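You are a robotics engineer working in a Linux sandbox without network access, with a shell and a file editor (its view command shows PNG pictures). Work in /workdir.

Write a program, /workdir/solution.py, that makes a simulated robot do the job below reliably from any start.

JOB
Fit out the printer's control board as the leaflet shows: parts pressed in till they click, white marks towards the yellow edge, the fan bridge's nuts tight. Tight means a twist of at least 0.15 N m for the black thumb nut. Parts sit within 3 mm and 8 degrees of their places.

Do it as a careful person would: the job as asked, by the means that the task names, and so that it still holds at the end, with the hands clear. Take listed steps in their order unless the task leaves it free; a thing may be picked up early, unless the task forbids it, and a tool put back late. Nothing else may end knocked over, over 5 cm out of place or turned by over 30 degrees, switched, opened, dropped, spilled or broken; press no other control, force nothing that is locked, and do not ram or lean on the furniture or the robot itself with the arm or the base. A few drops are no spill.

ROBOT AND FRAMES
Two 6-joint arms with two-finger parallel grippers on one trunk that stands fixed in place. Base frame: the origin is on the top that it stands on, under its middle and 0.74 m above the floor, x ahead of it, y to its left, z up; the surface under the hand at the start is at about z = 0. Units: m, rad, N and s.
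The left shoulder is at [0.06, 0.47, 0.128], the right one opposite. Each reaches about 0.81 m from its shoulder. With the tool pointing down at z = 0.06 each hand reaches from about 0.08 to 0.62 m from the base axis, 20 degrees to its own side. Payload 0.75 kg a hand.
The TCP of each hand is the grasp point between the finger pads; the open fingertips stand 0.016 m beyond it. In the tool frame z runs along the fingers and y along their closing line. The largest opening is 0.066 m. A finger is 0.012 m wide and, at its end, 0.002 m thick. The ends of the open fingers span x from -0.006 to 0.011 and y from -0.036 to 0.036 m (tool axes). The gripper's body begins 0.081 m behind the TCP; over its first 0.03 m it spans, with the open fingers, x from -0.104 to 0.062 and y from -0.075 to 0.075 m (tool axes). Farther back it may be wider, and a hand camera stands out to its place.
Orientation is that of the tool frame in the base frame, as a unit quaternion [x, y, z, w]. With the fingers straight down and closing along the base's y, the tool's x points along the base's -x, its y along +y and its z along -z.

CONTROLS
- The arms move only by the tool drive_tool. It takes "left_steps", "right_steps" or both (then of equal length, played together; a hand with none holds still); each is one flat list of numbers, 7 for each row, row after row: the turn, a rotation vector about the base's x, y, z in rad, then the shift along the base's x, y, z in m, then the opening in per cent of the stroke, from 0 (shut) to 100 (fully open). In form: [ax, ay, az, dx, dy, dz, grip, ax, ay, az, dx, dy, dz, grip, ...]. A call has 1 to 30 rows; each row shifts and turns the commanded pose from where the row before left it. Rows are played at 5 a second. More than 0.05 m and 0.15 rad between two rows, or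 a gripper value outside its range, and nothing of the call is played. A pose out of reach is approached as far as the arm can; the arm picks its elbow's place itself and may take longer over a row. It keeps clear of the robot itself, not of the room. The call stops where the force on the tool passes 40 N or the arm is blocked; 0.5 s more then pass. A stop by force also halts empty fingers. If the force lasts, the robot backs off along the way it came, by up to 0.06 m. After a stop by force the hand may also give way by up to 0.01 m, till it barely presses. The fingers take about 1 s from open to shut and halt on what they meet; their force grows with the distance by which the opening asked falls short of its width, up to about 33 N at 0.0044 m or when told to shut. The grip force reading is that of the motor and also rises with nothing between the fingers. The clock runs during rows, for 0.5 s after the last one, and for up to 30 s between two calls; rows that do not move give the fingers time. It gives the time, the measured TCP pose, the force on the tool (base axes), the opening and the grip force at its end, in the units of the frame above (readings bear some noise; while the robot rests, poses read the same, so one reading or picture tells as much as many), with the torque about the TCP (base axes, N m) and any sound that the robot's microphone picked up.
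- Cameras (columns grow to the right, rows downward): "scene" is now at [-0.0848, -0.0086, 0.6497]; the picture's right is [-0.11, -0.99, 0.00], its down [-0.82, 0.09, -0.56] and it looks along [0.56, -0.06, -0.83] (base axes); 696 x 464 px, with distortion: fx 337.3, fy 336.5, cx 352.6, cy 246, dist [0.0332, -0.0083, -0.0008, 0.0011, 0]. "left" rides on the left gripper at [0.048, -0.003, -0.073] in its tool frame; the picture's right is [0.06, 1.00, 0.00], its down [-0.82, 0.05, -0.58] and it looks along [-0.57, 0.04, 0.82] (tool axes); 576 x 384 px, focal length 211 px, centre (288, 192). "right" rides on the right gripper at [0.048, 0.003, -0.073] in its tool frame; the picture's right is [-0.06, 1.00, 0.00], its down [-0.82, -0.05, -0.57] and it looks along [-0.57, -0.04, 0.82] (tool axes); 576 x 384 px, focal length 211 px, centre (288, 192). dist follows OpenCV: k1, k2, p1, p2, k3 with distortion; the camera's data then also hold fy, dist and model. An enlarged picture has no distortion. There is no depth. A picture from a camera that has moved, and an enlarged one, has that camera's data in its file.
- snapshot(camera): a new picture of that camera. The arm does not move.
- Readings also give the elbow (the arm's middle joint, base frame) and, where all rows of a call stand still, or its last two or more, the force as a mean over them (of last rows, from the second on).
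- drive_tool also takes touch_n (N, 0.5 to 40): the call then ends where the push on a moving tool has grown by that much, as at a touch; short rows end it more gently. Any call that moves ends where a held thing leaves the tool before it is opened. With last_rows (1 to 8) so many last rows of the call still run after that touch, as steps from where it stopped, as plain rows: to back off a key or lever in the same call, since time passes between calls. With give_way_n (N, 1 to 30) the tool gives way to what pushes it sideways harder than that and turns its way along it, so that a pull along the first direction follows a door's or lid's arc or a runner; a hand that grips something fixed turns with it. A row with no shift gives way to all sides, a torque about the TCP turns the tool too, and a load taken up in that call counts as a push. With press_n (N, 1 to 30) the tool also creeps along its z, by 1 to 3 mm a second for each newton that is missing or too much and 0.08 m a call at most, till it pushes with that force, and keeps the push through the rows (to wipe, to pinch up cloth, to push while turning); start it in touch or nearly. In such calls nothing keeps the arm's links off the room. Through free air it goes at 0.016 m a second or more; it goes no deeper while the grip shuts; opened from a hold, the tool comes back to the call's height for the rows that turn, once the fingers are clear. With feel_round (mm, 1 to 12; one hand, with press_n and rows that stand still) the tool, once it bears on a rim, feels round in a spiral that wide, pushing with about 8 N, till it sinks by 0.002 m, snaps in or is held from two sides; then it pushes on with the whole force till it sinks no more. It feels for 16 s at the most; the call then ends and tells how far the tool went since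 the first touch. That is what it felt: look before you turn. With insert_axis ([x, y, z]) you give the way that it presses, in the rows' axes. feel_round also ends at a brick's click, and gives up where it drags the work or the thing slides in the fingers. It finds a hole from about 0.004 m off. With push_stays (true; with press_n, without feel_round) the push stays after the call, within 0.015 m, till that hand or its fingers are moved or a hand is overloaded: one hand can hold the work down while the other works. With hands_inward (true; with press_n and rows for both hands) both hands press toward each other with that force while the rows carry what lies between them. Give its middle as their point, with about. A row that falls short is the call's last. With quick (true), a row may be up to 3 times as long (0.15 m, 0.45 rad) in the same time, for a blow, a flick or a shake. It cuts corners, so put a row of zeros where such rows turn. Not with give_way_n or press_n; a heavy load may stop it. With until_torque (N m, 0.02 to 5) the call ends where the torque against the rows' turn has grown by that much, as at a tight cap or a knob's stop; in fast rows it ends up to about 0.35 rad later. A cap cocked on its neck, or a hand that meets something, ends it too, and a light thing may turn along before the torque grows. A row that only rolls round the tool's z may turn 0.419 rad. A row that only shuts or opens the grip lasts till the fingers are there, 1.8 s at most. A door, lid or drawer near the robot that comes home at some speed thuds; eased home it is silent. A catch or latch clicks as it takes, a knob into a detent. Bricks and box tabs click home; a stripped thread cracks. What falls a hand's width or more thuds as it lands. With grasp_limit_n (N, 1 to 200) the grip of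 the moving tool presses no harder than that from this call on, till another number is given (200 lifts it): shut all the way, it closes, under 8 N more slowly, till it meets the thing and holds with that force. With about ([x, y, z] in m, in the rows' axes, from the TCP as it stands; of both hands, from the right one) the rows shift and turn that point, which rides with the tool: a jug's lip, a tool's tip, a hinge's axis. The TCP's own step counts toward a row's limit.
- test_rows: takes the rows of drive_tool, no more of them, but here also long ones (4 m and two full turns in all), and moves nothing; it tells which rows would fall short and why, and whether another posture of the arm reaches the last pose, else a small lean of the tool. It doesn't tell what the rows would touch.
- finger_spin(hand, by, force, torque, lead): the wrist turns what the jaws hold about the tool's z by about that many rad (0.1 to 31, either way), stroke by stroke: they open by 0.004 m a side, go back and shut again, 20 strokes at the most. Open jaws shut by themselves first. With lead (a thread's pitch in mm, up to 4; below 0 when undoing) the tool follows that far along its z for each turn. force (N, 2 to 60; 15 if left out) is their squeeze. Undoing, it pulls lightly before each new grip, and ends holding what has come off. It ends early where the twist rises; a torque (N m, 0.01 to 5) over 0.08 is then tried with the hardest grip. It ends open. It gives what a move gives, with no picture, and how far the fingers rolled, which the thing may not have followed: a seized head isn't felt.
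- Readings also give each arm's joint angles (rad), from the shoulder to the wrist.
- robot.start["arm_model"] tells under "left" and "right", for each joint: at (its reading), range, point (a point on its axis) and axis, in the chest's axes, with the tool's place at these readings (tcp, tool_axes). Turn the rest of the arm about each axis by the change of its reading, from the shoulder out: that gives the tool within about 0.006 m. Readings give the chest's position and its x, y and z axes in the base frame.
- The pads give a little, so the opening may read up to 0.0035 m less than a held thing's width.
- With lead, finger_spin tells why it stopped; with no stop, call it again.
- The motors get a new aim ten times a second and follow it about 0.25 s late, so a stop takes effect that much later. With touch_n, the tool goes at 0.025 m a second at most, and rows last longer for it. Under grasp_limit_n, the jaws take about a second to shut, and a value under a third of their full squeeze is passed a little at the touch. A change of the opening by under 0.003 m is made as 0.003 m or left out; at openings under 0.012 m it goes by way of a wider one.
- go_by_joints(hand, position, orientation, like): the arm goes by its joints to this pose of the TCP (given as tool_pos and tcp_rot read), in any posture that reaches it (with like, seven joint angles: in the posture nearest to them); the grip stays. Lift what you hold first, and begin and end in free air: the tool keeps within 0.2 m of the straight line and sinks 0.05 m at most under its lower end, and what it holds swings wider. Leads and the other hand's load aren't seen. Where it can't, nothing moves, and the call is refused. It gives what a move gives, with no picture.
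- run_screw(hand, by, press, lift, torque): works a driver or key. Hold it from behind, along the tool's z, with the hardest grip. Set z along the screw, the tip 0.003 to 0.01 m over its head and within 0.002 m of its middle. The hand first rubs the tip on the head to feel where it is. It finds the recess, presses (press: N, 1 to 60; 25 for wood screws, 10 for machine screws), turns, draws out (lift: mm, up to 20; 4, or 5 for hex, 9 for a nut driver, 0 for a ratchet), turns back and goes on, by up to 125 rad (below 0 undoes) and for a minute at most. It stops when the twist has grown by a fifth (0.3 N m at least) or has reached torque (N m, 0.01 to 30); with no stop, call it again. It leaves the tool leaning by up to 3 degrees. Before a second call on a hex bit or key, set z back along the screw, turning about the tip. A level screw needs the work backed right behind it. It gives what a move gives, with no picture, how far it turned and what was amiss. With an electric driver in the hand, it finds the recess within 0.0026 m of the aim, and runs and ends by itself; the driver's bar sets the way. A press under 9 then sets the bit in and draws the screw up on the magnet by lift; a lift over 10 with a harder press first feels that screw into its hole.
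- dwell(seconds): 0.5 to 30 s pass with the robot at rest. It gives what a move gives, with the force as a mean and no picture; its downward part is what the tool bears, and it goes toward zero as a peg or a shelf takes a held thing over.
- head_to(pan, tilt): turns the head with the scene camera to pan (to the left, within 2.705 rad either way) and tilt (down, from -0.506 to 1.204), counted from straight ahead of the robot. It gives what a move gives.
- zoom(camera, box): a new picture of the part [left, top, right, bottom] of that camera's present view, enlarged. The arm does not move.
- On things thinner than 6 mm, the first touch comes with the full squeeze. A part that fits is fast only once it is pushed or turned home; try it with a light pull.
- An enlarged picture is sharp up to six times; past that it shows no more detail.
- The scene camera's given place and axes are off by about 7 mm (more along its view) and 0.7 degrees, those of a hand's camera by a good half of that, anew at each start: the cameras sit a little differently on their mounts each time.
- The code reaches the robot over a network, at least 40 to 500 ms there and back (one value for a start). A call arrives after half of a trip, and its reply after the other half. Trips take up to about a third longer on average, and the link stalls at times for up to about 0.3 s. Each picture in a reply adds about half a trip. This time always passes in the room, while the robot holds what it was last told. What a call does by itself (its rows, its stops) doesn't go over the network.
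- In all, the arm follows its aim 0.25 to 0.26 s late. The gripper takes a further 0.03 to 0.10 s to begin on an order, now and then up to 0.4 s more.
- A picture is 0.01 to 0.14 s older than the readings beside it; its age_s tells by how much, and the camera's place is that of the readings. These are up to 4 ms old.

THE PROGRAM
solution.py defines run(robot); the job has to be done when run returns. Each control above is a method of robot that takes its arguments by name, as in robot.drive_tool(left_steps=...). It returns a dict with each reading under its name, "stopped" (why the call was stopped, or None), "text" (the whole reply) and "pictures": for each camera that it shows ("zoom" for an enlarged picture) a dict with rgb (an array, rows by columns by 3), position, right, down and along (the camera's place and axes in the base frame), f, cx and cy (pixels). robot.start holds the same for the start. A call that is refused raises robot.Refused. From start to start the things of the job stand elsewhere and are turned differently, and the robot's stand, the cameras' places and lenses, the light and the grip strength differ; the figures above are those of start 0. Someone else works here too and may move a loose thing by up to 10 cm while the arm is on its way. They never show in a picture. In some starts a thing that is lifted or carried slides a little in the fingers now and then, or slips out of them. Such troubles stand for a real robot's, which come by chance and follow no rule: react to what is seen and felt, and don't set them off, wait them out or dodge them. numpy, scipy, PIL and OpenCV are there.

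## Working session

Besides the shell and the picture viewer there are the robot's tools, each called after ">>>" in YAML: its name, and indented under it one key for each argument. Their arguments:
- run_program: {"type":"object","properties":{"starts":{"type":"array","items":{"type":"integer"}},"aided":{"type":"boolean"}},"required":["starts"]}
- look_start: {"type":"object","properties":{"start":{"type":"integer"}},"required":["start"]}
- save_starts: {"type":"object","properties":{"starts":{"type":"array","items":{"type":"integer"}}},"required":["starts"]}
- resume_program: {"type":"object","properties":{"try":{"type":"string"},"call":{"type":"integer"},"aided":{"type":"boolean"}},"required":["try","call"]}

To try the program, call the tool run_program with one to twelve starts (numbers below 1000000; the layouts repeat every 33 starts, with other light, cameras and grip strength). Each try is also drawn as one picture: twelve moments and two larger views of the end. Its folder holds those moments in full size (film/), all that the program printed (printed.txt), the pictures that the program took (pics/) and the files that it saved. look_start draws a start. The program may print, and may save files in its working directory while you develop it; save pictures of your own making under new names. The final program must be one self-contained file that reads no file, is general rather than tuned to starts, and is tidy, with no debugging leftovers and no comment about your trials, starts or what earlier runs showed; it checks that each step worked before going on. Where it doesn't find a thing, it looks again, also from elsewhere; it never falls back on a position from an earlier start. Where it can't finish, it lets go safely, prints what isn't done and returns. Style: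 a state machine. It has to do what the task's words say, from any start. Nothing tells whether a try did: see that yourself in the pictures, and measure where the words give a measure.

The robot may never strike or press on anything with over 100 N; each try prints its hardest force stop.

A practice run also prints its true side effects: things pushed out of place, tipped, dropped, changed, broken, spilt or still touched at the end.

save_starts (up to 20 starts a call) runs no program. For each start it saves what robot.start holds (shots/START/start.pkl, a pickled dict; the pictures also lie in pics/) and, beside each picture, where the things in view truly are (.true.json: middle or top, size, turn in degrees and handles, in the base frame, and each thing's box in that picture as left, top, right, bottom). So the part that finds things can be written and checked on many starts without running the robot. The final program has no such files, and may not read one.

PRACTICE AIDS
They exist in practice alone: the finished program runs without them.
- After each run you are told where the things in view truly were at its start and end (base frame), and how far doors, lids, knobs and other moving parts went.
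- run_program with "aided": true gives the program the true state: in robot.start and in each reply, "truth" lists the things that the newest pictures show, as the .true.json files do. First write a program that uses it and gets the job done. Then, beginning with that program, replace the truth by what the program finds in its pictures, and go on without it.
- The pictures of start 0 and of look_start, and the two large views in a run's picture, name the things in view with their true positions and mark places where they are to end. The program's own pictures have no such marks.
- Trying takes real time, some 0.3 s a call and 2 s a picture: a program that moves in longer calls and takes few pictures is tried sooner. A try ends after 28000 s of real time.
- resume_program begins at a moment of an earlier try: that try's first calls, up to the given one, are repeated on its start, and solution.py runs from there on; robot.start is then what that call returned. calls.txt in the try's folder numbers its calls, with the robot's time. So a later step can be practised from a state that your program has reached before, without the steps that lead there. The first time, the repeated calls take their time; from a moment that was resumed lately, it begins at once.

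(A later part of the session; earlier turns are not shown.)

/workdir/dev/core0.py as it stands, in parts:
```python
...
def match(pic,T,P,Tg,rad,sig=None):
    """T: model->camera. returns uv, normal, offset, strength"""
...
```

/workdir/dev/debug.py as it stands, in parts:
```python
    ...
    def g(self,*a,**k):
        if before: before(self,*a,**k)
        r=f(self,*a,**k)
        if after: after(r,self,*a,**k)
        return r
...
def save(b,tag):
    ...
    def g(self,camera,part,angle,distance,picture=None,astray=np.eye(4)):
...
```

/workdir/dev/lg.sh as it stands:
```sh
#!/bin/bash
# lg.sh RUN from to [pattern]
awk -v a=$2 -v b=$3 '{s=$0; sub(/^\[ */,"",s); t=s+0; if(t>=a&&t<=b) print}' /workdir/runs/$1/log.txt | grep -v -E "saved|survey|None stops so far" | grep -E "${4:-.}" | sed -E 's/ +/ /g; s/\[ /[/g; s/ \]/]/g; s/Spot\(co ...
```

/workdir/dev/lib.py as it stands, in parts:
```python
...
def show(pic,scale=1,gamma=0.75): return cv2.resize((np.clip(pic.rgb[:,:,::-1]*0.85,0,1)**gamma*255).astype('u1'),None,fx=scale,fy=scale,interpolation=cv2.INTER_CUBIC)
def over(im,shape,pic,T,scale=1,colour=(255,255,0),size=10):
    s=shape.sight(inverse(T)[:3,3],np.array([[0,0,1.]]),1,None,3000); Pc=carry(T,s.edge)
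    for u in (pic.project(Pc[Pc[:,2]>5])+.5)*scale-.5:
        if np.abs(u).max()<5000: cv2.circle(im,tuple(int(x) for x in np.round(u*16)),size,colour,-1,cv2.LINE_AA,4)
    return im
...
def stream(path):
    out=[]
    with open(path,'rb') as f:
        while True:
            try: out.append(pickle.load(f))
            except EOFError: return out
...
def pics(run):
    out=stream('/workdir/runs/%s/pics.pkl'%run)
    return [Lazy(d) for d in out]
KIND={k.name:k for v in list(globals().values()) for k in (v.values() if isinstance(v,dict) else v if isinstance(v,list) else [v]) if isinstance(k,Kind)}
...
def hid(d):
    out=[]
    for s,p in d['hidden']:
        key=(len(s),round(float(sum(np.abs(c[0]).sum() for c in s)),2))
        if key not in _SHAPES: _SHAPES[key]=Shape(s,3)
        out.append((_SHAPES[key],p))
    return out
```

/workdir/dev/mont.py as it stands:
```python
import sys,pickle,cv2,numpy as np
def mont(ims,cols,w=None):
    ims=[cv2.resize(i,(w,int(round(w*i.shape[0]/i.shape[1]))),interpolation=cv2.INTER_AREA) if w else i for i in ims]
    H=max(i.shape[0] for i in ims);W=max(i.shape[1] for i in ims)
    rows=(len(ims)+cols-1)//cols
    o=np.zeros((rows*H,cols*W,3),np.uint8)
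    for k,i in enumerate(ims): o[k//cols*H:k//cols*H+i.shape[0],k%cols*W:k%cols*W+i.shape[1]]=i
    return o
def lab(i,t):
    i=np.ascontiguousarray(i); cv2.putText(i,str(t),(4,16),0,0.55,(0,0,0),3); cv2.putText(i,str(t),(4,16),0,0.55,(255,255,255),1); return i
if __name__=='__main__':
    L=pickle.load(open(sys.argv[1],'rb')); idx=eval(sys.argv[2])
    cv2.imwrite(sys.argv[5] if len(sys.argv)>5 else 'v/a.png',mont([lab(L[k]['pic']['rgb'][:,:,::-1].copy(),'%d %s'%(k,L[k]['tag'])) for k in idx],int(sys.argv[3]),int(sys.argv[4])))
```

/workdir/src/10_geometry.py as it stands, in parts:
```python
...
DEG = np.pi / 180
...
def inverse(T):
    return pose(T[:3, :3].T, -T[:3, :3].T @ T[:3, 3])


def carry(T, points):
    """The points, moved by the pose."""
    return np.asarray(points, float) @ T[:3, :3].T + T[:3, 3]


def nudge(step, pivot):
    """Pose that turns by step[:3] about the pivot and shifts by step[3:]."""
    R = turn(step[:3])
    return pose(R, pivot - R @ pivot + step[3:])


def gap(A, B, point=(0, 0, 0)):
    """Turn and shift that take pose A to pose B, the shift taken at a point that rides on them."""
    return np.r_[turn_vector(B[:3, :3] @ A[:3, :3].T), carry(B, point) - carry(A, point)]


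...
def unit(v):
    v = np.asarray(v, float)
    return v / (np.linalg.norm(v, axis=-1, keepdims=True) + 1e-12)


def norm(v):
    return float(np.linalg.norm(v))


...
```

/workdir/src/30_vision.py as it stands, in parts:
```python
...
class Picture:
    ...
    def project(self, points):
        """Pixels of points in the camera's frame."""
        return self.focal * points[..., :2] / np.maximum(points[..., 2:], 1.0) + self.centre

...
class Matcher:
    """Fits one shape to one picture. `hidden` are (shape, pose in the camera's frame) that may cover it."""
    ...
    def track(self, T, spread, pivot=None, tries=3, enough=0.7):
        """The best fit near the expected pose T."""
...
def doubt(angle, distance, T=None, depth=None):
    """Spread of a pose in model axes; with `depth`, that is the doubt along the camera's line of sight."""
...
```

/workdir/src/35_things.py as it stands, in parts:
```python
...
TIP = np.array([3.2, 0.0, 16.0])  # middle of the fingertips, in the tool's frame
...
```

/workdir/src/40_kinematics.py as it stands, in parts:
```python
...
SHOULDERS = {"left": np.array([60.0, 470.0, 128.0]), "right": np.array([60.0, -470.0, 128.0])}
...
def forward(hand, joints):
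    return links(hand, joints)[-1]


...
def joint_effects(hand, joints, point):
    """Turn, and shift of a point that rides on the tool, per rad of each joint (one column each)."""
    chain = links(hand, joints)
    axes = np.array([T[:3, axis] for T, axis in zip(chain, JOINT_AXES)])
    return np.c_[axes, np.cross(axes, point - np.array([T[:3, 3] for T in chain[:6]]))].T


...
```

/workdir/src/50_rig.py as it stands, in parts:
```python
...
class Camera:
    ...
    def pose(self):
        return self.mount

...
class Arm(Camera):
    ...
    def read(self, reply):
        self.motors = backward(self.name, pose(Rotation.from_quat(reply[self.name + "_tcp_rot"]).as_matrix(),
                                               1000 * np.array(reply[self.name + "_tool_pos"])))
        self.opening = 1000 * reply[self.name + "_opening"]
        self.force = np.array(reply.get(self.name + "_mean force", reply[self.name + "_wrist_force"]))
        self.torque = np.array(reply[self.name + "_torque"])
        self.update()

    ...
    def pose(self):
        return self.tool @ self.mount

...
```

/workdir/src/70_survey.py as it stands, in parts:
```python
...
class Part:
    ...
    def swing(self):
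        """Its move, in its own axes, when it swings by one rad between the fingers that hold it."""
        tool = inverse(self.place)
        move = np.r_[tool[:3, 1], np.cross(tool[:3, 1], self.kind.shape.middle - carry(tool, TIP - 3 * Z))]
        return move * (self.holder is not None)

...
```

View /workdir/v/a.png

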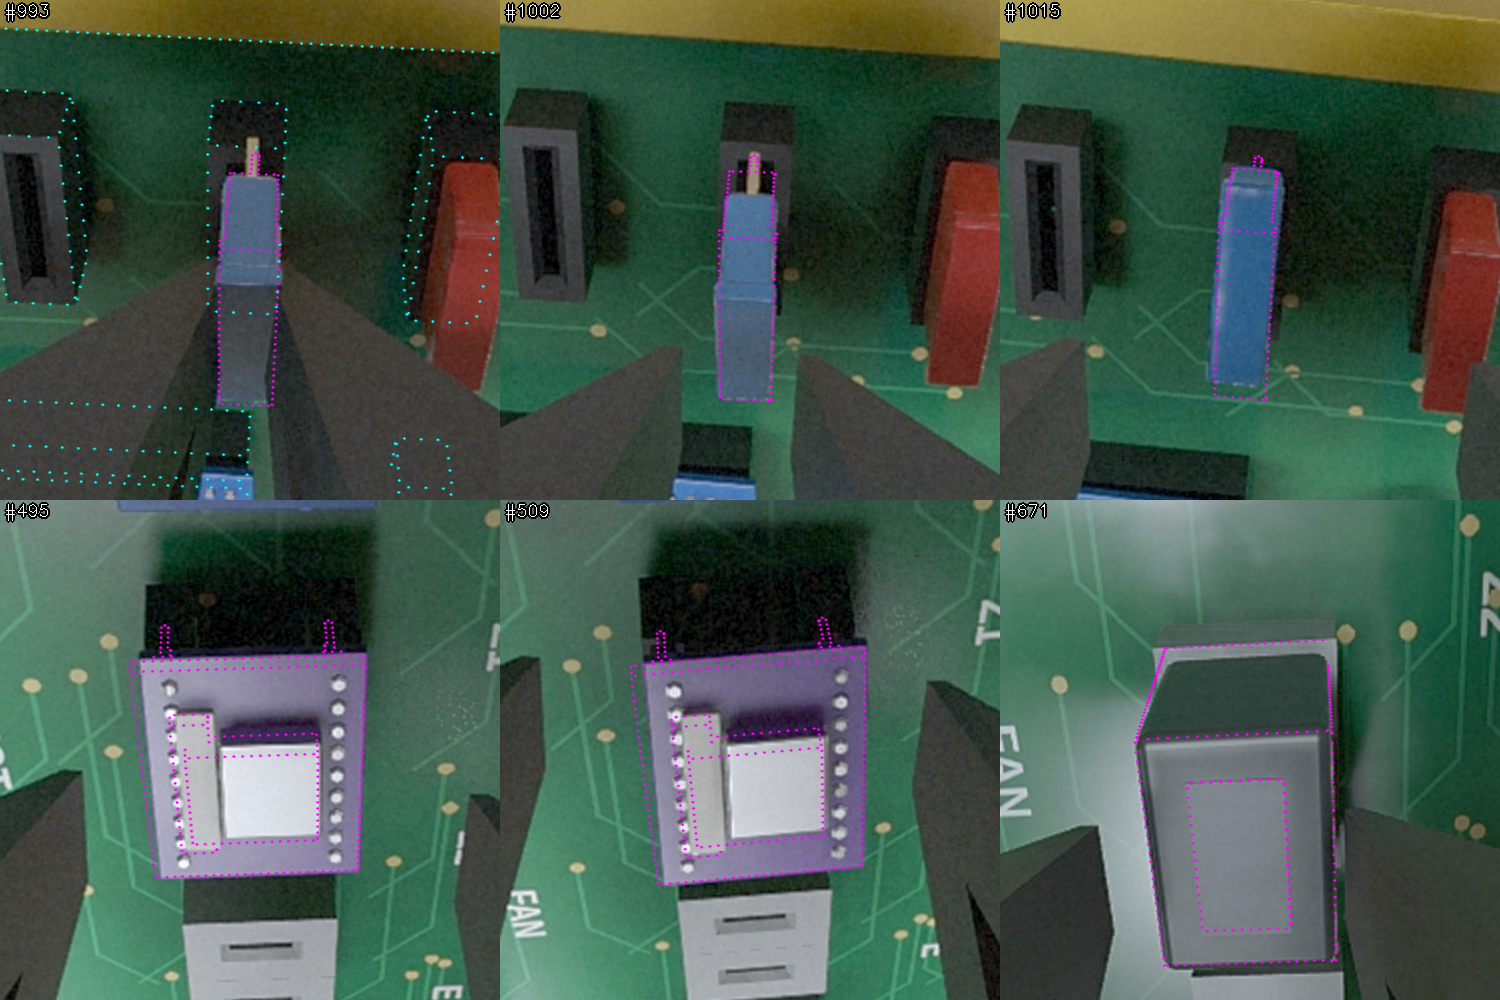

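```bash
cd /workdir; cat dev/swing.py; sed -n '/^class Fit/,/^class Matcher/p' src/30_vision.py; sed -n '/^def locate/,$p' src/30_vision.py; sed -n '60,80p' dev/lib.py
```

```text
exec(open('/workdir/dev/lib.py').read())
# replay watch on held parts: swing.py RUN [kindname] [from to]
run=sys.argv[1]; name=sys.argv[2] if len(sys.argv)>2 else ''; a,b=map(int,sys.argv[3:5]) if len(sys.argv)>4 else (0,1e9)
calls=stream('/workdir/runs/%s/calls.pkl'%run); ims=[]
class A: pass
for d in pics(run):
    if d['tag'] not in('watch','BAD') or name not in d['kind'] or not a<=d['n']<=b: continue
    c=[q for q in calls if q['n']<d['n']][-1]['arms'][d['cam']]; K=KIND[d['kind']]
    arm=A(); arm.tool=c['tool']; arm.pose=d['camera']; place=inverse(arm.tool)@arm.pose@d['prior']
    if K.body.distance(carry(inverse(place),TIP-3*Z))>1 or c['opening']>41 or d['doubt'][0]>0.1: continue
    part=Part(K,place,d['cov'],arm,1e9); B=A(); B.covers=lambda *x:hid(d); t=time.time()
    ok=Bench.watch(B,arm,part,*d['doubt'],d['P']); T=inverse(arm.pose)@part.pose; e=(0,0,-K.stem)
    m=Matcher(d['P'],K.shape,carry(T,K.shape.middle),hid(d)); f=[m.refine(Q,K.shape.middle,doubt(0.005,0.1)) for Q in (d['T'],T)]
    g=gap(d['T'],T,e); print(d['n'],K.name,d['tag'],ok,'turn %.1f end %.1f'%(norm(g[:3])/DEG,norm(g[3:])),'e %.2f %.2f score %.0f %.0f'%(f[0].edges,f[1].edges,f[0].score,f[1].score),'%.1fs'%(time.time()-t))
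    if norm(g[3:])>1 and len(ims)<8:
        im=over(over(show(d['P'],2,0.6),K.shape,d['P'],T,2,(255,0,255),12),K.shape,d['P'],d['T'],2,(255,255,0),8); c=(2*d['P'].project(carry(T,K.shape.middle))).astype(int)
        ims.append(lab(cv2.copyMakeBorder(im,300,300,300,300,0)[c[1]:c[1]+600,c[0]:c[0]+600],'#%d'%d['n']))
if ims: cv2.imwrite('/workdir/v/a.png',mont(ims,4,380))
class Fit:
    """A model's pose in a camera's frame, with the evidence for it."""
    pose: np.ndarray
    edges: float = 0.0      # share of its visible edges that the picture has
    colour: float = 0.0     # share of its visible faces that have their colour
    score: float = 0.0      # evidence in all, to rank poses of one model in one picture
    seen: float = 0.0       # mm of visible edge
    information: np.ndarray = field(default_factory=lambda: np.zeros((6, 6)))
    pull: np.ndarray = field(default_factory=lambda: np.zeros(6))  # of the picture on the pose, against the prior

    @property
    def good(self):
        return self.seen > 20 and (self.edges > 0.55 or self.edges > 0.4 and self.edges + self.colour > 0.9)

    @property
    def fair(self):
        """Good enough for a thing that was expected here; a dark one shows few edges against dark fingers."""
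        return self.good or self.seen > 20 and self.edges > 0.28 and self.colour > 0.85

    @property
    def covariance(self):
        """Of the turn about the fit's pivot and of the shift, in the model's axes."""
        return np.linalg.inv(self.information + np.diag([4.0] * 3 + [1e-3] * 3))

    def weighed(self, expected, covariance, pivot, scale_error=0.008):
        """Weighs it against an expected pose. Returns the likeliest pose, its covariance, and the log of the odds."""
        noise = doubt(0.3 * DEG, 0.1, self.pose, scale_error * norm(self.pose[:3, 3]))
        damping = np.linalg.inv(np.eye(6) + self.information @ noise @ noise.T)
        information, hold = damping @ self.information, np.linalg.inv(covariance)
        back = gap(np.eye(4), inverse(self.pose) @ expected, pivot)
        pull, after = damping @ self.pull + hold @ back, np.linalg.inv(information + hold)
        odds = (pull @ after @ pull - back @ hold @ back - np.linalg.slogdet(np.eye(6) + covariance @ information)[1]) / 2
        return self.pose @ nudge(after @ pull, pivot), after, odds


class Matcher:
def locate(picture, kind, near, hidden):
    """The best fit of a kind of part, in any orientation, at a patch of its colour."""
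    shape, fits = kind.shape, []
    matcher = Matcher(picture, shape, near, hidden)
    for T in matcher.recognise(kind.symmetry):
        spread = doubt(0.16, 1.5, T, 0.04 * norm(near))
        T = matcher.search(T, shape.middle, spread, (2.0, 1.2, 1.2, 0.7), 100)
        fits.append(matcher.refine(T, shape.middle, spread, most=400))
    fits = sorted(fits, key=lambda fit: -fit.score)[:2]
    guesses = [fit.pose @ S for fit in fits for S in (np.eye(4), kind.flip) if S is not None]
    fits += [matcher.track(T, doubt(0.07, 1.0, T, 0.03 * norm(near)), tries=1) for T in guesses]
    return max(fits, key=lambda fit: fit.score)


def shape_may_cover(shape, place, points):
    """Whether the rays to these points of the camera's frame pass the shape's bounding sphere."""
    middle = carry(place, shape.middle)
    rays = unit(points)
    return np.linalg.norm(middle - (rays @ middle)[:, None] * rays, axis=1) < shape.radius


def doubt(angle, distance, T=None, depth=None):
    """Spread of a pose in model axes; with `depth`, that is the doubt along the camera's line of sight."""
    spread = np.diag([angle] * 3 + [distance] * 3).astype(float)
    if depth is not None:
        ray = unit(inverse(T)[:3, 3])
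        spread[3:, 3:] += (depth - distance) * np.outer(ray, ray)
    return spread


        key=(len(s),round(float(sum(np.abs(c[0]).sum() for c in s)),2))
        if key not in _SHAPES: _SHAPES[key]=Shape(s,3)
        out.append((_SHAPES[key],p))
    return out
```

```bash
cd /workdir; cat > /tmp/s.py <<'E'
exec(open('/workdir/dev/lib.py').read())
run='037_start45'; calls=stream('/workdir/runs/%s/calls.pkl'%run)
class A: pass
for d in pics(run):
    if d['n'] not in (962,966,977,985,993,1002) or d['tag']!='watch': continue
    c=[q for q in calls if q['n']<d['n']][-1]['arms'][d['cam']]; K=KIND[d['kind']]
    arm=A(); arm.tool=c['tool']; arm.pose=d['camera']; place=inverse(arm.tool)@arm.pose@d['prior']; part=Part(K,place,d['cov'],arm,1e9)
    m=Matcher(d['P'],K.shape,carry(d['prior'],K.shape.middle),hid(d),9.4); out=[]
    sw=part.swing*0.15; spread=np.linalg.cholesky(doubt(*d['doubt'])**2+np.outer(sw,sw)/2)
    for a in np.arange(-32,33,8):
        f=m.track(d['prior']@nudge(part.swing*a*DEG,K.shape.middle),spread,tries=1); g=gap(np.eye(4),inverse(d['prior'])@f.pose,K.shape.middle)
        out.append('%+.0f>%+.0f(%.1f) %.2f %.0f'%(a,g[:3]@part.swing[:3]/DEG,norm((g-part.swing*(g[:3]@part.swing[:3]))[3:]),f.edges,f.score))
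    print(d['n'],' | '.join(out))
E
python3 /tmp/s.py
```

```text
962 -32>-25(2.3) 0.55 75 | -24>-20(1.7) 0.60 87 | -16>+1(0.3) 0.71 117 | -8>+1(0.3) 0.71 118 | +0>+2(0.3) 0.73 122 | +8>+2(0.3) 0.71 119 | +16>+2(0.3) 0.73 122 | +24>+2(0.4) 0.71 119 | +32>+34(0.3) 0.59 89
966 -32>-32(0.3) 0.23 11 | -24>-24(0.1) 0.24 22 | -16>-13(0.2) 0.31 29 | -8>-7(0.6) 0.39 51 | +0>+2(0.4) 0.39 51 | +8>+3(0.4) 0.36 45 | +16>+17(0.3) 0.37 48 | +24>+24(0.3) 0.44 60 | +32>+32(0.3) 0.42 57
977 -32>-32(0.3) 0.26 12 | -24>-24(0.4) 0.24 14 | -16>-16(0.4) 0.25 23 | -8>-7(0.5) 0.38 46 | +0>+1(0.6) 0.48 65 | +8>+9(0.4) 0.48 63 | +16>+16(0.5) 0.43 53 | +24>+24(0.5) 0.44 55 | +32>+34(0.5) 0.44 53
985 -32>-32(0.2) 0.35 24 | -24>-24(0.2) 0.32 27 | -16>-14(0.4) 0.35 39 | -8>-8(0.2) 0.35 38 | +0>-1(0.3) 0.33 35 | +8>+7(0.7) 0.42 55 | +16>+17(0.4) 0.37 41 | +24>+24(0.4) 0.40 50 | +32>+32(0.4) 0.38 46
993 -32>-32(0.2) 0.34 23 | -24>-24(0.1) 0.27 26 | -16>-13(0.3) 0.33 35 | -8>-7(0.2) 0.36 39 | +0>-1(0.2) 0.34 39 | +8>+8(0.6) 0.30 33 | +16>+20(0.7) 0.35 40 | +24>+25(0.3) 0.42 53 | +32>+33(0.3) 0.37 45
1002 -32>-26(2.0) 0.37 45 | -24>-11(2.7) 0.43 97 | -16>-8(1.8) 0.45 100 | -8>-6(1.4) 0.43 98 | +0>-4(1.5) 0.45 103 | +8>-2(2.1) 0.39 91 | +16>+14(1.5) 0.37 44 | +24>+20(2.0) 0.29 8 | +32>+30(1.8) 0.28 -29
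```

```bash
cd /workdir; cat > /tmp/s.py <<'E'
exec(open('/workdir/dev/lib.py').read())
run='037_start45'; calls=stream('/workdir/runs/%s/calls.pkl'%run); ims=[]
class A: pass
for d in pics(run):
    if d['n'] not in (962,966,977,985,993,1002,1015,495) or d['tag']!='watch': continue
    c=[q for q in calls if q['n']<d['n']][-1]['arms'][d['cam']]; K=KIND[d['kind']]
    arm=A(); arm.tool=c['tool']; arm.pose=d['camera']; place=inverse(arm.tool)@arm.pose@d['prior']; part=Part(K,place,d['cov'],arm,1e9)
    m=Matcher(d['P'],K.shape,carry(d['prior'],K.shape.middle),hid(d),9.4); out=[]; fits=[]
    sw=part.swing*0.15; spread=np.linalg.cholesky(doubt(0.03,2.0)**2+np.outer(sw,sw)/2)
    for a in np.arange(-24,33,8):
        f=m.track(d['prior']@nudge(part.swing*a*DEG,K.shape.middle),spread,tries=2); g=gap(np.eye(4),inverse(d['prior'])@f.pose,K.shape.middle); fits.append(f)
        out.append('%+.0f(%.1f) %.2f %.0f'%(g[:3]@part.swing[:3]/DEG,norm((g-part.swing*(g[:3]@part.swing[:3]))[3:]),f.edges,f.score))
    print(d['n'],' | '.join(out)); f=max(fits,key=lambda f:f.score); print('   ',gap(np.eye(4),inverse(d['prior'])@f.pose,K.shape.middle)[3:]@inverse(place)[:3,:3])
    im=over(show(d['P'],2,0.5),K.shape,d['P'],f.pose,2,(255,0,255),12); c=(2*d['P'].project(carry(f.pose,K.shape.middle))).astype(int)
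    ims.append(lab(cv2.copyMakeBorder(im,300,300,300,300,0)[c[1]+80:c[1]+520,c[0]+80:c[0]+520],'#%d'%d['n']))
cv2.imwrite('/workdir/v/a.png',mont(ims,4,400))
E
python3 /tmp/s.py
```

```text
495 -12(5.4) 0.67 297 | -11(5.3) 0.67 299 | -11(5.2) 0.67 295 | -11(5.1) 0.61 256 | -8(3.5) 0.56 230 | -7(3.4) 0.47 172 | +12(2.8) 0.36 49 | +15(3.7) 0.32 18
    [-0.86  0.06  1.54]
962 -21(1.8) 0.58 84 | -1(0.4) 0.63 102 | +1(0.7) 0.66 110 | +2(0.2) 0.68 112 | +2(0.2) 0.70 116 | +2(0.2) 0.68 113 | +5(0.8) 0.60 95 | +33(0.3) 0.60 92
    [ 0.39 -0.17 -0.13]
966 -21(2.2) 0.30 37 | -15(1.6) 0.38 47 | -5(0.9) 0.41 56 | -4(0.9) 0.42 55 | +5(0.7) 0.39 50 | +16(0.4) 0.37 49 | +24(0.4) 0.47 67 | +32(0.3) 0.45 61
    [ 3.29 -0.34 -0.65]
977 -21(2.5) 0.34 39 | -14(1.8) 0.39 47 | -7(1.2) 0.48 65 | +1(0.7) 0.52 71 | +8(0.5) 0.48 65 | +15(0.5) 0.46 59 | +24(0.6) 0.47 61 | +32(0.6) 0.46 59
    [ 0.56 -0.51  0.17]
985 -23(1.5) 0.47 53 | -15(0.7) 0.42 50 | -8(0.4) 0.39 45 | +4(0.8) 0.41 54 | +8(0.9) 0.47 65 | +17(1.2) 0.46 64 | +25(1.2) 0.44 56 | +33(1.2) 0.47 63
    [ 0.41 -0.54 -0.46]
993 -24(0.5) 0.30 26 | -15(1.1) 0.40 47 | -8(0.3) 0.35 39 | -0(0.3) 0.31 34 | +14(1.3) 0.42 57 | +16(1.2) 0.45 61 | +25(0.4) 0.42 55 | +33(1.2) 0.40 52
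    [ 1.22 -0.52 -0.84]
1002 -13(3.5) 0.43 97 | -10(2.2) 0.49 107 | -7(1.7) 0.41 95 | -4(1.9) 0.40 94 | -1(2.8) 0.41 95 | +3(4.0) 0.40 91 | +8(5.0) 0.33 72 | +16(5.0) 0.36 66
    [-3.52 -1.46  1.13]
1015 -4(4.3) 0.30 89 | +0(3.2) 0.31 97 | +1(1.8) 0.35 104 | +5(0.9) 0.30 92 | +7(0.4) 0.31 96 | +8(1.4) 0.30 93 | +10(2.6) 0.29 90 | +11(4.0) 0.28 88
    [2.56 0.31 0.29]
```

View /workdir/v/a.png

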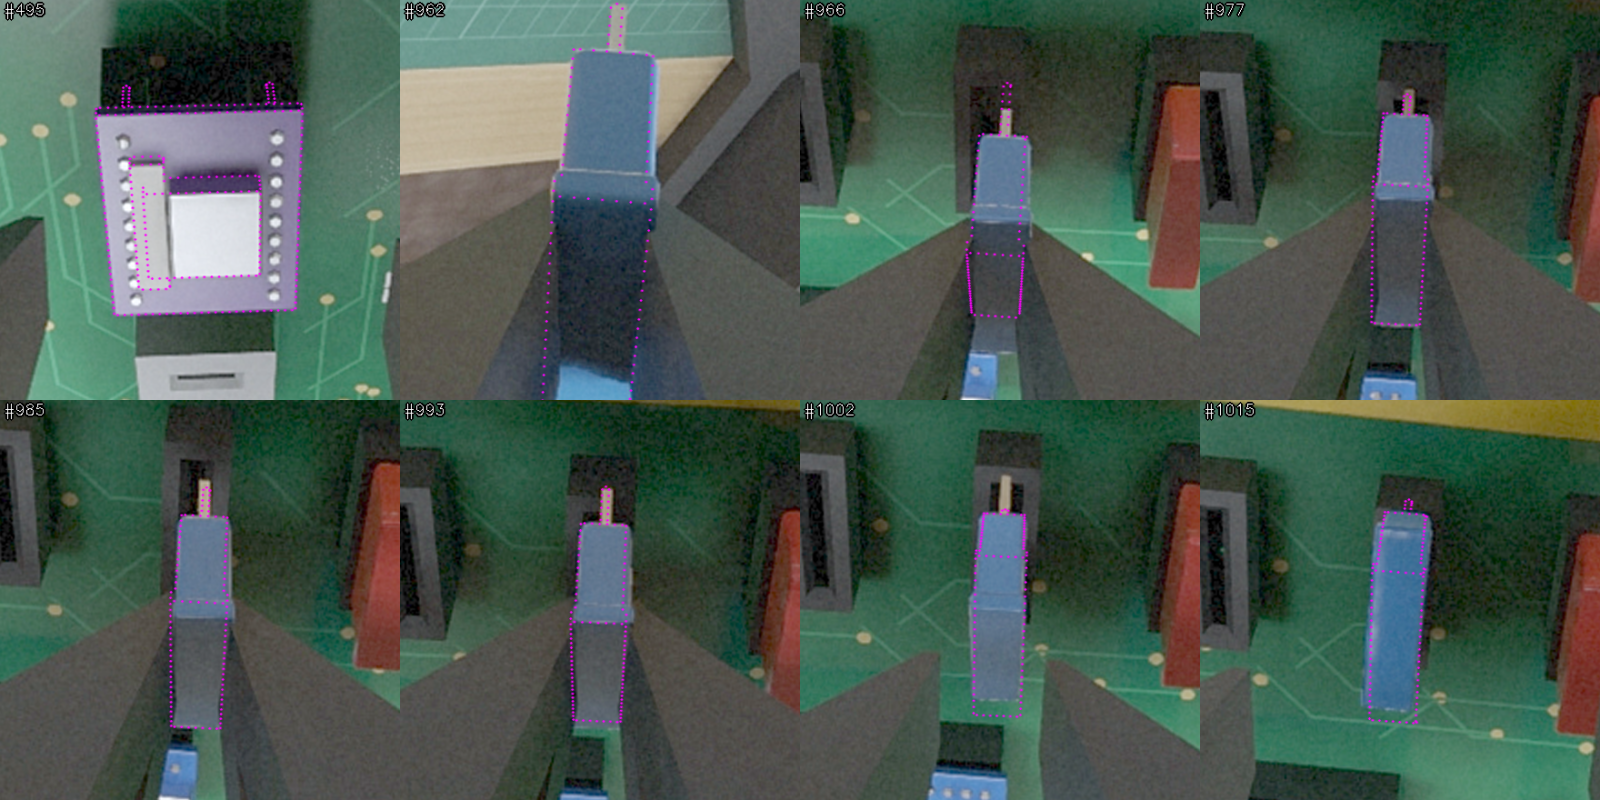

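```bash
cd /workdir; W=165 dev/lg.sh 037_start45 722 748 | grep -v "grip\|settled\|STATE"; echo; W=165 dev/lg.sh 037_start45 975 994 | grep -v "grip\|settled"; echo;  W=165 dev/lg.sh 037_start42 152 172 | grep -v "grip\|settled"; echo;  W=165 dev/lg.sh 037_start46 268 291 | grep -v "grip\|settled"; echo;  W=165 dev/lg.sh 037_start46 468 489 | grep -v "grip\|settled"
```

```text
[722 #473] push 4 F [1.97 -3.77 12.01] turn [0.37 -0.39 -0.33] end [0.15 0.75 -2.11] open 19.4
[722 #473] landed
[722 #474] watch left wireless module OK e 0.64 c 0.94 seen 159 sure 159 turned 0.3 side 0.0 depth 0.1 (raw -0.0 0.2deg) sd 1.0
[722 #474] sight e 0.81 seen 365 board off [-0.02 0.47 -0.2] [-0.27 0.89 -0.63] => turn [0.22 -0.54 -0.03] end [0.05 0.22 -2.11]
[724 #475] push 9 F [2.24 -7.48 14.03] turn [0.57 -1.1 -0.34] end [-0.13 0.31 -2.97] open 19.4
[725 #476] push 14 F [6.11 -15.1 21.75] turn [0.91 -1.61 -0.5] end [-0.23 0.6 -3.52] open 19.4
[726 #477] push 18 F [4.87 -13.68 21.93] turn [0.99 -1.69 -0.49] end [-0.22 0.72 -3.54] open 19.4
[728 #478] push 22 F [5.14 -15.94 23.] turn [1.15 -1.68 -0.5] end [-0.25 0.96 -3.47] open 19.4
[729 #479] push 25 F [6.62 -18.8 27.53] turn [1.22 -1.6 -0.51] end [-0.28 1.48 -3.4] open 19.4
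[733 #483] watch left wireless module OK e 0.69 c 0.92 seen 165 sure 159 turned 2.2 side 0.4 depth 0.3 (raw +0.1 0.1deg) sd 1.0
[733 #483] placed e 0.78 [-1.09 -1.18 -0.51] [0.05 0.6 -3.46] board [350.21 -96.75]
[733 #483] sits [-1.09 -1.18 -0.51] [-0.07 0.72 2.59]
[740 #488] push 10 F [-0.19 -1.51 13.41] [350.58 -93.91 78.38] open 0.0
[741 #489] push 17 F [4.59 -11.95 24.8] [350.04 -90.72 77.34] open 0.0
[743 #490] push 23 F [5.31 -13.03 30.97] [349.57 -85.72 73.8] open 0.0
[744 #491] reply drive_tool stopped in row 2 (left hand): the force on the tool passed its limit at 40 N (the readings are from after the stop); the commanded pose i
[744 #491] push 28 F [-3.4 5.8 -0.3] [351.19 -83.56 74.68] open 0.0
[748 #495] watch left wireless module OK e 0.43 c 0.86 seen 165 sure 159 turned 5.3 side 0.4 depth -1.8 (raw +0.8 0.8deg) sd 1.8
[748 #495] placed e 0.78 [-6.18 -0.25 0.4] [-0.35 0.98 -2.27] board [350.21 -96.75]
[748 #495] sits [-6.18 -0.25 0.4] [-0.38 1.63 3.74]

[977 #655] watch right relay OK e 0.72 c 0.90 seen 141 sure 0 turned 0.2 side 0.0 depth -0.0 (raw +0.0 0.1deg) sd 0.9
[977 #655] sight e 0.87 seen 415 board off [-0.11 0.31 -0.06] [-1.16 1.13 -0.21] => turn [0.43 -0.55 0.29] end [-0.01 -1.19 9.06]
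[987 #665] push 4 F [0.96 0.76 15.68] turn [0.08 -0.08 0.17] end [0.81 -0.09 -4.18] open 14.8
[987 #665] landed
[987 #666] watch right relay OK e 0.70 c 0.99 seen 145 sure 0 turned 0.1 side 0.1 depth -0.0 (raw -0.1 0.1deg) sd 0.9
[987 #666] sight e 0.90 seen 410 board off [-0.12 0.27 -0.15] [-0.94 1.2 0.24] => turn [0.06 0.04 0.26] end [0.58 -0.21 -4.6]
[988 #667] reply drive_tool None heard: snap | stops so far: 2, the hardest at 40 N
[988 #667] push 9 F [1.2 1.94 17.06] turn [-0.12 -0.11 0.21] end [0.29 -0.43 -8.99] open 14.8
[988 #667] STATE release relay cpu 38
[992 #670] STATE check relay cpu 38
[992 #671] watch right relay OK e 0.71 c 0.97 seen 152 sure 0 turned 3.2 side 1.4 depth 0.0 (raw +0.1 0.3deg) sd 0.9
[992 #671] placed e 0.64 [3.3 0.38 -0.46] [-0.04 3.83 -8.84] board [350.21 -96.75]
[992 #671] sits [3.3 0.38 -0.46] [0.02 3.36 -0.56]
[994 #672] TROUBLE the relay does not sit home
[994 #672] STATE recover relay cpu 38

[152 #85] watch right blue driver OK e 0.85 c 0.95 seen 289 sure 251 turned 0.1 side 0.0 depth -0.0 (raw -0.2 0.1deg) sd 0.8
[152 #85] sight e 0.70 seen 565 board off [-0.18 0.1 -0.06] [-0.82 -0.87 -1.] => turn [-0.18 0.21 -0.03] end [0.28 0.03 3.23]
[160 #93] push 4 F [3.36 7.45 9.23] turn [-0.35 -1.09 0.42] end [-0.35 0.29 -3.11] open 12.7
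[160 #93] landed
[160 #94] watch right blue driver OK e 0.77 c 0.96 seen 257 sure 251 turned 0.5 side 0.1 depth 0.0 (raw -0.1 0.7deg) sd 0.8
[160 #94] sight e 0.67 seen 523 board off [-0.15 -0.04 -0.02] [-0.89 -0.8 -0.79] => turn [0.16 -0.96 0.38] end [-0.3 0.38 -3.28]
[161 #95] push 9 F [1.67 6.58 13.87] turn [-1.67 -1.8 0.59] end [-0.19 -2.83 -6.1] open 12.7
[164 #98] risen False e 0.66
[165 #100] risen True e 0.70
[167 #101] lifted False [1.84 -4.95 -0.84]
[167 #101] STATE release blue driver cpu 9
[170 #104] STATE check blue driver cpu 9
[170 #105] watch right blue driver BAD e 0.21 c 0.87 seen 265 sure 251 turned 8.6 side 2.2 depth -0.7 (raw -0.7 8.6deg) sd 1.1
[170 #105] watch right blue driver OK e 0.72 c 0.95 seen 243 sure 251 turned 18.0 side 2.8 depth 3.3 (raw -0.0 0.0deg) sd 1.2
[170 #105] placed e 0.75 [0.38 -19.79 0.02] [3.5 0.2 -2.87] board [340.49 2.98]
[170 #105] sits [0.38 -19.79 0.02] [1.46 0.16 2.82]
[172 #106] TROUBLE the blue driver does not sit home
[172 #106] STATE recover blue driver cpu 9

[274 #155] push 4 F [2.78 4.81 9.03] turn [-0.64 -0.57 0.28] end [-0.63 -0.7 -3.11] open 12.7
[274 #155] landed
[274 #156] watch right blue driver OK e 0.70 c 1.00 seen 133 sure 287 turned 0.2 side 0.1 depth -0.0 (raw -0.3 0.2deg) sd 0.8
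[274 #156] sight e 0.77 seen 481 board off [0.34 0.06 -0.06] [0.47 -0.69 -0.54] => turn [-0.64 -0.57 0.5] end [-0.87 -0.87 -2.6]
[276 #157] push 9 F [5.67 9.1 13.18] turn [-0.74 -0.95 0.18] end [-0.8 -0.94 -4.5] open 12.7
[277 #158] push 14 F [8.65 14.1 17.82] turn [-1.16 -1.21 0.38] end [-0.78 -2.43 -7.36] open 12.7
[278 #159] push 18 F [8.62 13.74 23.83] turn [-0.99 -1.39 0.43] end [-0.68 -2.44 -7.58] open 12.7
[280 #160] push 22 F [7.57 13.87 22.13] turn [-1.26 -1.64 0.55] end [-0.55 -3.02 -8.14] open 13.0
[281 #161] reply drive_tool stopped in row 3 (right hand): the force on the tool passed its limit at 40 N (the readings are from after the stop); the commanded pose 
[281 #161] push 25 F [11.57 19.22 33.4] turn [-1.26 -1.64 0.55] end [-0.36 -3.41 -7.83] open 13.0
[283 #164] risen True e 0.76
[285 #165] lifted False [0.02 -3.3 -7.6]
[285 #165] STATE release blue driver cpu 12
[289 #168] STATE check blue driver cpu 12
[289 #169] watch right blue driver OK e 0.68 c 0.97 seen 118 sure 287 turned 0.7 side 0.3 depth 0.0 (raw +0.0 0.1deg) sd 0.9
[289 #169] placed e 0.78 [-0.45 -1.3 0.61] [0.15 -2.94 -7.81] board [338.07 -4.12]
[289 #169] sits [-0.45 -1.3 0.61] [0.01 -2.9 -1.76]
[291 #170] TROUBLE the blue driver does not sit home
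[291 #170] STATE recover blue driver cpu 12

[471 #296] STATE check gold driver cpu 16
[471 #297] watch right gold driver OK e 0.66 c 0.89 seen 187 sure 352 turned 7.3 side 0.7 depth -0.7 (raw +0.1 0.2deg) sd 1.3
[471 #297] placed e 0.74 [11.65 -0.08 -0.09] [-0.28 0.81 -5.28] board [337.63 -4.7]
[471 #297] sits [11.65 -0.08 -0.09] [-0.29 -0.42 0.64]
[471 #297] STATE press gold driver cpu 16
[479 #303] push 10 F [1.12 2.49 12.42] [383.26 -9.19 86.87] open 0.0
[480 #304] push 17 F [5.07 8.83 22.18] [383.19 -8.87 86.63] open 0.0
[482 #305] push 23 F [8.62 14.1 28.86] [383.05 -8.84 86.52] open 0.0
[483 #306] push 28 F [9.71 15.27 35.28] [383.02 -8.89 86.39] open 0.0
[487 #309] STATE check gold driver cpu 16
[487 #310] watch right gold driver OK e 0.67 c 0.90 seen 185 sure 352 turned 1.1 side 0.5 depth -1.0 (raw +0.1 0.1deg) sd 1.3
[487 #310] placed e 0.72 [12.43 0.28 0.49] [-0.69 0.56 -4.62] board [337.63 -4.7]
[487 #310] sits [12.43 0.28 0.49] [-0.65 -0.74 1.29]
[489 #311] TROUBLE the gold driver does not sit home
[489 #311] STATE recover gold driver cpu 17
```

```bash
cd /workdir; cat dev/pushes.py; cat src/40_kinematics.py | sed -n 1,80p
```

```text
import re,sys,numpy as np
np.set_printoptions(precision=1,suppress=True,linewidth=200)
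V=lambda l,k='end':np.array(re.search(k+r' \[(.*?)\]',l)[1].split(),float)
seqs=[]
for run in sys.argv[1:]:
    st='';cur=None;last=None
    for l in open('/workdir/runs/%s/log.txt'%run):
        if 'STATE' in l:
            if cur: cur['rel']='release' in l
            st=l.split('STATE')[1].split(' cpu')[0]; cur=None
        if 'insert' not in st: continue
        if 'sight' in l: last=V(l); cur=None
        if 'snap' in l and cur: cur['snap']=True
        m=re.search(r'push (\d+) F',l)
        if m and m[1]!='4':
            if cur is None: cur=dict(kind=st[8:],first=last,p=[],snap=False,rel=False,run=run[-2:]); seqs.append(cur)
            cur['p'].append(V(l))
K={}
for s in seqs: K.setdefault(s['kind'].split()[-1],[]).append(s)
for k,S in K.items():
    g=[s for s in S if s['snap']]; b=[s for s in S if not s['snap']]
    lat=np.array([np.hypot(*s['first'][:2]) for s in g]); 
    print(k,'ok',len(g),'lateral first',np.percentile(lat,(50,90,100)),'first z',np.percentile([s['first'][2] for s in g],(0,50,100)),'deepest before click',np.percentile([min([s['first'][2]]+[p[2] for p in s['p'][:-1]]) for s in g],(0,10,50)),'at click',np.percentile([s['p'][-1][2] for s in g],(0,50,100)),'n',np.bincount([len(s['p']) for s in g])[1:],'slide',np.percentile([max(np.hypot(*(p-s['first'])[:2]) for p in s['p'][:-1] or [s['first']]) for s in g],(90,100)))
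    print('    bad',' '.join('(%.1f|%s%s)'%(np.hypot(*s['first'][:2]),','.join('%.0f'%p[2] for p in [s['first']]+s['p']),'R'*s['rel']) for s in b))
# ---------------------------------------------------------------------------------------------
# Kinematics
# ---------------------------------------------------------------------------------------------

SHOULDERS = {"left": np.array([60.0, 470.0, 128.0]), "right": np.array([60.0, -470.0, 128.0])}
UPPER_ARM, UPPER_BEND, FOREARM, WRIST_TO_TCP = 305.85, 0.196, 300.0, 199.7
LONGEST_SPAN = 598.5  # from the shoulder to the wrist, for working
# Joints: waist, shoulder, elbow, forearm roll, wrist pitch, wrist roll. The wrist never passes straight.
JOINT_LOW = np.array([-2.6, -1.6, 0.25, -2.9, 0.3, -2.9])
JOINT_HIGH = np.array([2.6, 1.15, 2.95, 2.9, 2.1, 2.9])
JOINT_AXES = (2, 1, 1, 2, 1, 2)
DOWN = np.diag([-1.0, 1.0, -1.0])


def spin(axis, angle):
    """Rotation matrices about one of the three axes, for an array of angles."""
    angle = np.asarray(angle, float)
    R = np.zeros(angle.shape + (3, 3))
    a, b = (axis + 1) % 3, (axis + 2) % 3
    R[..., axis, axis] = 1
    R[..., a, a] = R[..., b, b] = np.cos(angle)
    R[..., b, a] = np.sin(angle)
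    R[..., a, b] = -R[..., b, a]
    return R


def links(hand, joints):
    """Poses of the six links, each at its joint, and of the tool; for an array of postures."""
    joints = np.asarray(joints, float)
    T = np.broadcast_to(shift(SHOULDERS[hand]), joints.shape[:-1] + (4, 4))
    lengths = {2: UPPER_ARM * np.array([np.sin(UPPER_BEND), 0, np.cos(UPPER_BEND)]), 3: FOREARM * Z}
    chain = []
    for k, axis in enumerate(JOINT_AXES):
        step = np.broadcast_to(shift(lengths.get(k, 0)), T.shape).copy()
        step[..., :3, :3] = spin(axis, joints[..., k])
        T = T @ step
        chain.append(T)
    return chain + [T @ shift(WRIST_TO_TCP * Z)]


def forward(hand, joints):
    return links(hand, joints)[-1]


def backward(hand, T):
    """Joints for an array of tool poses; an arm that would have to be longer is stretched straight."""
    R = T[..., :3, :3]
    wrist = T[..., :3, 3] - WRIST_TO_TCP * R[..., 2] - SHOULDERS[hand]
    out, span = np.hypot(wrist[..., 0], wrist[..., 1]), np.linalg.norm(wrist, axis=-1)
    waist = np.arctan2(wrist[..., 1], wrist[..., 0])
    bend = np.arccos(np.clip((span ** 2 - UPPER_ARM ** 2 - FOREARM ** 2) / (2 * UPPER_ARM * FOREARM), -1, 1))
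    lean = np.arctan2(out, wrist[..., 2]) - np.arctan2(FOREARM * np.sin(bend), UPPER_ARM + FOREARM * np.cos(bend))
    W = np.swapaxes(spin(2, waist) @ spin(1, lean + bend), -1, -2) @ R
    return np.stack([waist, lean - UPPER_BEND, bend + UPPER_BEND, np.arctan2(W[..., 1, 2], W[..., 0, 2]),
                     np.arccos(np.clip(W[..., 2, 2], -1, 1)), np.arctan2(W[..., 2, 1], -W[..., 2, 0])], -1)


def leeway(joints):
    """How far the joint nearest to its limit is from it; below zero, the posture is out of range."""
    return np.minimum(joints - JOINT_LOW, JOINT_HIGH - joints).min(-1)


def joint_effects(hand, joints, point):
    """Turn, and shift of a point that rides on the tool, per rad of each joint (one column each)."""
    chain = links(hand, joints)
    axes = np.array([T[:3, axis] for T, axis in zip(chain, JOINT_AXES)])
    return np.c_[axes, np.cross(axes, point - np.array([T[:3, 3] for T in chain[:6]]))].T


def gravity_loads(hand, joints):
    """Torque of the arm's weight about each joint, in N m."""
    chain = links(hand, joints)
    weights = [(1, (30, 0, 200), 8.0), (2, (0, 0, 140), 7.0), (4, (0, 0, 40), 2.0), (5, (-12, 0, 85), 7.0)]
    loads = np.zeros(np.shape(joints))
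    for link, middle, newtons in weights:
        at = chain[link][..., :3, :3] @ np.array(middle, float) + chain[link][..., :3, 3]
        for k in range(1, link + 1):
            reach, axis = (at - chain[k][..., :3, 3]) / 1000, chain[k][..., :3, JOINT_AXES[k]]
            loads[..., k] += newtons * (reach[..., 0] * axis[..., 1] - reach[..., 1] * axis[..., 0])
    return loads
```

```bash
cd /workdir; cat > /tmp/p.py <<'E'
exec(open('/workdir/dev/lib.py').read())
import re
rows=[]
for run in sorted(glob.glob('runs/037_start4*')):
    calls={c['n']:c for c in stream(run+'/calls.pkl')}; ns=sorted(calls)
    for l in open(run+'/log.txt'):
        m=re.match(r'\[ *\d+ #(\d+)\] +push (\d+) F',l)
        if not m: continue
        n,F=int(m[1]),int(m[2]); c=calls[n]
        if c['stopped'] or F<9: continue
        h=[k[:-6] for k in c['args'] if k.endswith('_steps')][0]; A=c['arms'][h]; B=calls[ns[ns.index(n)-1]]['arms'][h]
        E=joint_effects(h,A['motors'],forward(h,A['motors'])[:3,3]); tau=-(E[3:].T@A['force']/1000+E[:3].T@A['torque'])
        rad=unit((A['tool'][:3,3]-SHOULDERS[h])*(1,1,0)); want=joint_effects(h,A['joints'],carry(A['tool'],TIP))[3:].T@(-F*Z)/1000
        mv=carry(A['tool'],TIP)-carry(B['tool'],TIP)
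        rows.append(np.r_[F,A['motors'][2],A['force']@rad,A['force'][2],mv@rad,mv[2],tau[[1,2,4]],want[[1,2,4]],(A['aim']-A['motors'])[[1,2,4]]*1000,(A['motors']-B['motors'])[[1,2,4]]*1000,'end' in l])
R=np.array(rows); np.save('/tmp/R.npy',R); print(len(R))
print('F elbow | radial Fz | mv rad z | tau 2 3 5 | want | lead | moved')
for lo,hi in ((0,0.75),(0.75,0.95),(0.95,1.2),(1.2,3)):
    for fl,fh in ((9,10),(14,18),(22,28)):
        S=R[(R[:,1]>lo)&(R[:,1]<=hi)&(R[:,0]>=fl)&(R[:,0]<=fh)]
        if len(S): print(len(S),np.median(S,0)[:-1].round(1), 'mean radial move %.2f'%S[:,4].mean())
for j in range(3):
    A=np.c_[R[:,12+j]/1000,np.ones(len(R))]; x=np.linalg.lstsq(A,R[:,6+j],rcond=None)[0]; print(x,np.std(A@x-R[:,6+j]))
E
python3 /tmp/p.py
```

```text
286
F elbow | radial Fz | mv rad z | tau 2 3 5 | want | lead | moved
2 [10.   0.7  5.  13.6 -3.  -3.4  8.8  5.9  1.8  6.3  3.7  0.7  2.4 -5.3 -7.  -2.4 10.8  4. ] mean radial move -3.02
2 [ 17.    0.7  12.5  23.2  -4.   -1.5  14.9  10.8   3.8  10.7   6.2   1.1  63.1 -34.5  37.7 -19.4  39.6 -15.2] mean radial move -4.04
29 [ 9.   0.9  6.4 14.3 -0.2 -2.9  8.6  5.8  1.4  5.2  2.9  0.2 20.1  7.8  6.3  3.6  0.3 -0.4] mean radial move -0.46
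17 [14.   0.9 13.  19.6 -0.2 -0.6 12.3  9.8  3.6  8.9  5.3  0.7 37.9 17.9 20.4 -0.   2.2 -1.8] mean radial move -0.48
8 [22.5  0.9 16.1 27.1 -0.5 -0.2 16.9 13.   4.8 14.1  8.3  1.5 67.8 29.3 43.6 -0.7  1.4  1. ] mean radial move -2.19
47 [ 9.   1.1  4.1 13.2 -0.2 -1.6  7.6  5.2  1.   4.7  2.7  0.  18.1  6.5  5.5  2.   0.5 -0.6] mean radial move -0.25
43 [14.   1.1  8.9 17.9 -0.1 -0.9 10.6  8.2  1.7  7.9  4.7  0.1 34.6 11.2 15.9  0.2  4.3 -4.4] mean radial move -0.15
10 [24.   1.1 15.6 30.3 -0.1 -0.1 17.  13.4  3.9 12.9  7.8  0.7 60.9 30.  17.1 -2.5  5.5 -4.9] mean radial move -0.28
73 [ 9.   1.5  3.1 13.9 -0.2 -2.3  6.1  4.8  0.6  4.   2.6 -0.  12.1  6.9  5.   4.1  1.1 -2. ] mean radial move -0.21
51 [14.   1.5  5.1 17.8 -0.  -1.1  7.9  6.7  1.   6.4  4.  -0.  23.5 12.6  9.1  1.6  2.2 -4.7] mean radial move -0.01
4 [23.5  1.3  3.7 33.1 -0.1 -0.1 16.6 10.6  0.5 11.3  6.8 -0.  50.9 27.   7.4 -0.5  1.6 -1.8] mean radial move -0.07
[179.51   4.47] 1.631775205241985
[62.7   6.14] 2.450807065938721
[80.55  0.7 ] 1.1003724424412697
```

```bash
cd /workdir; cat > /tmp/p.py <<'E'
exec(open('/workdir/dev/lib.py').read())
import re
out=[]
for run in sorted(glob.glob('runs/037_start4*')):
    calls={c['n']:c for c in stream(run+'/calls.pkl')}; cur=None
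    for l in open(run+'/log.txt'):
        n=int(re.match(r'\[ *\d+ #(\d+)\]',l)[1]) if l[0]=='[' else 0
        if 'STATE insert' in l: cur=dict(run=run[-2:],kind=l.split('insert ')[1].split(' cpu')[0],land=0,press=0,bad=0,elbow=None,n=n,drift=[]); out.append(cur)
        if 'STATE begin_part' in l or 'STATE inspect' in l: cur=None
        if cur is None: continue
        if ' push 4 ' in l:
            c=calls[n]; h=[k[:-6] for k in c['args'] if k.endswith('_steps')][0]; cur['elbow']=c['arms'][h]['joints'][2]; cur['land']+=1
        cur['press']+='STATE press' in l; cur['bad']+='TROUBLE' in l
out=[o for o in out if o['elbow']]
for lo,hi in ((0,0.75),(0.75,0.9),(0.9,1.0),(1.0,1.15),(1.15,1.4),(1.4,3)):
    S=[o for o in out if lo<o['elbow']<=hi]
    print(lo,hi,len(S),'landings %.2f press %.2f bad %.2f'%tuple(np.mean([[o['land'],o['press'],o['bad']] for o in S],0)) if S else '',' '.join('%s:%s:%d/%d/%d'%(o['run'],o['kind'].split()[-1][:4],o['land'],o['press'],o['bad']) for o in S if o['land']+o['press']+o['bad']>1))
E
python3 /tmp/p.py
```

```text
0 0.75 0  
0.75 0.9 15 landings 1.33 press 0.13 bad 0.20 44:driv:2/0/0 44:stic:2/0/0 45:modu:3/2/2 46:driv:1/0/1 48:stic:2/0/0
0.9 1.0 18 landings 1.17 press 0.06 bad 0.17 42:driv:1/0/1 45:modu:2/0/1 45:fuse:2/1/1 46:driv:2/0/0
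1.0 1.15 25 landings 1.28 press 0.08 bad 0.08 41:bloc:2/0/0 45:fuse:5/0/1 46:driv:2/2/1 48:driv:2/0/0
1.15 1.4 27 landings 1.07 press 0.00 bad 0.04 44:rela:2/0/0 45:fuse:2/0/1
1.4 3 59 landings 1.05 press 0.02 bad 0.02 45:modu:1/1/0 45:rela:1/0/1 45:bloc:3/0/0 45:bloc:2/0/0
```

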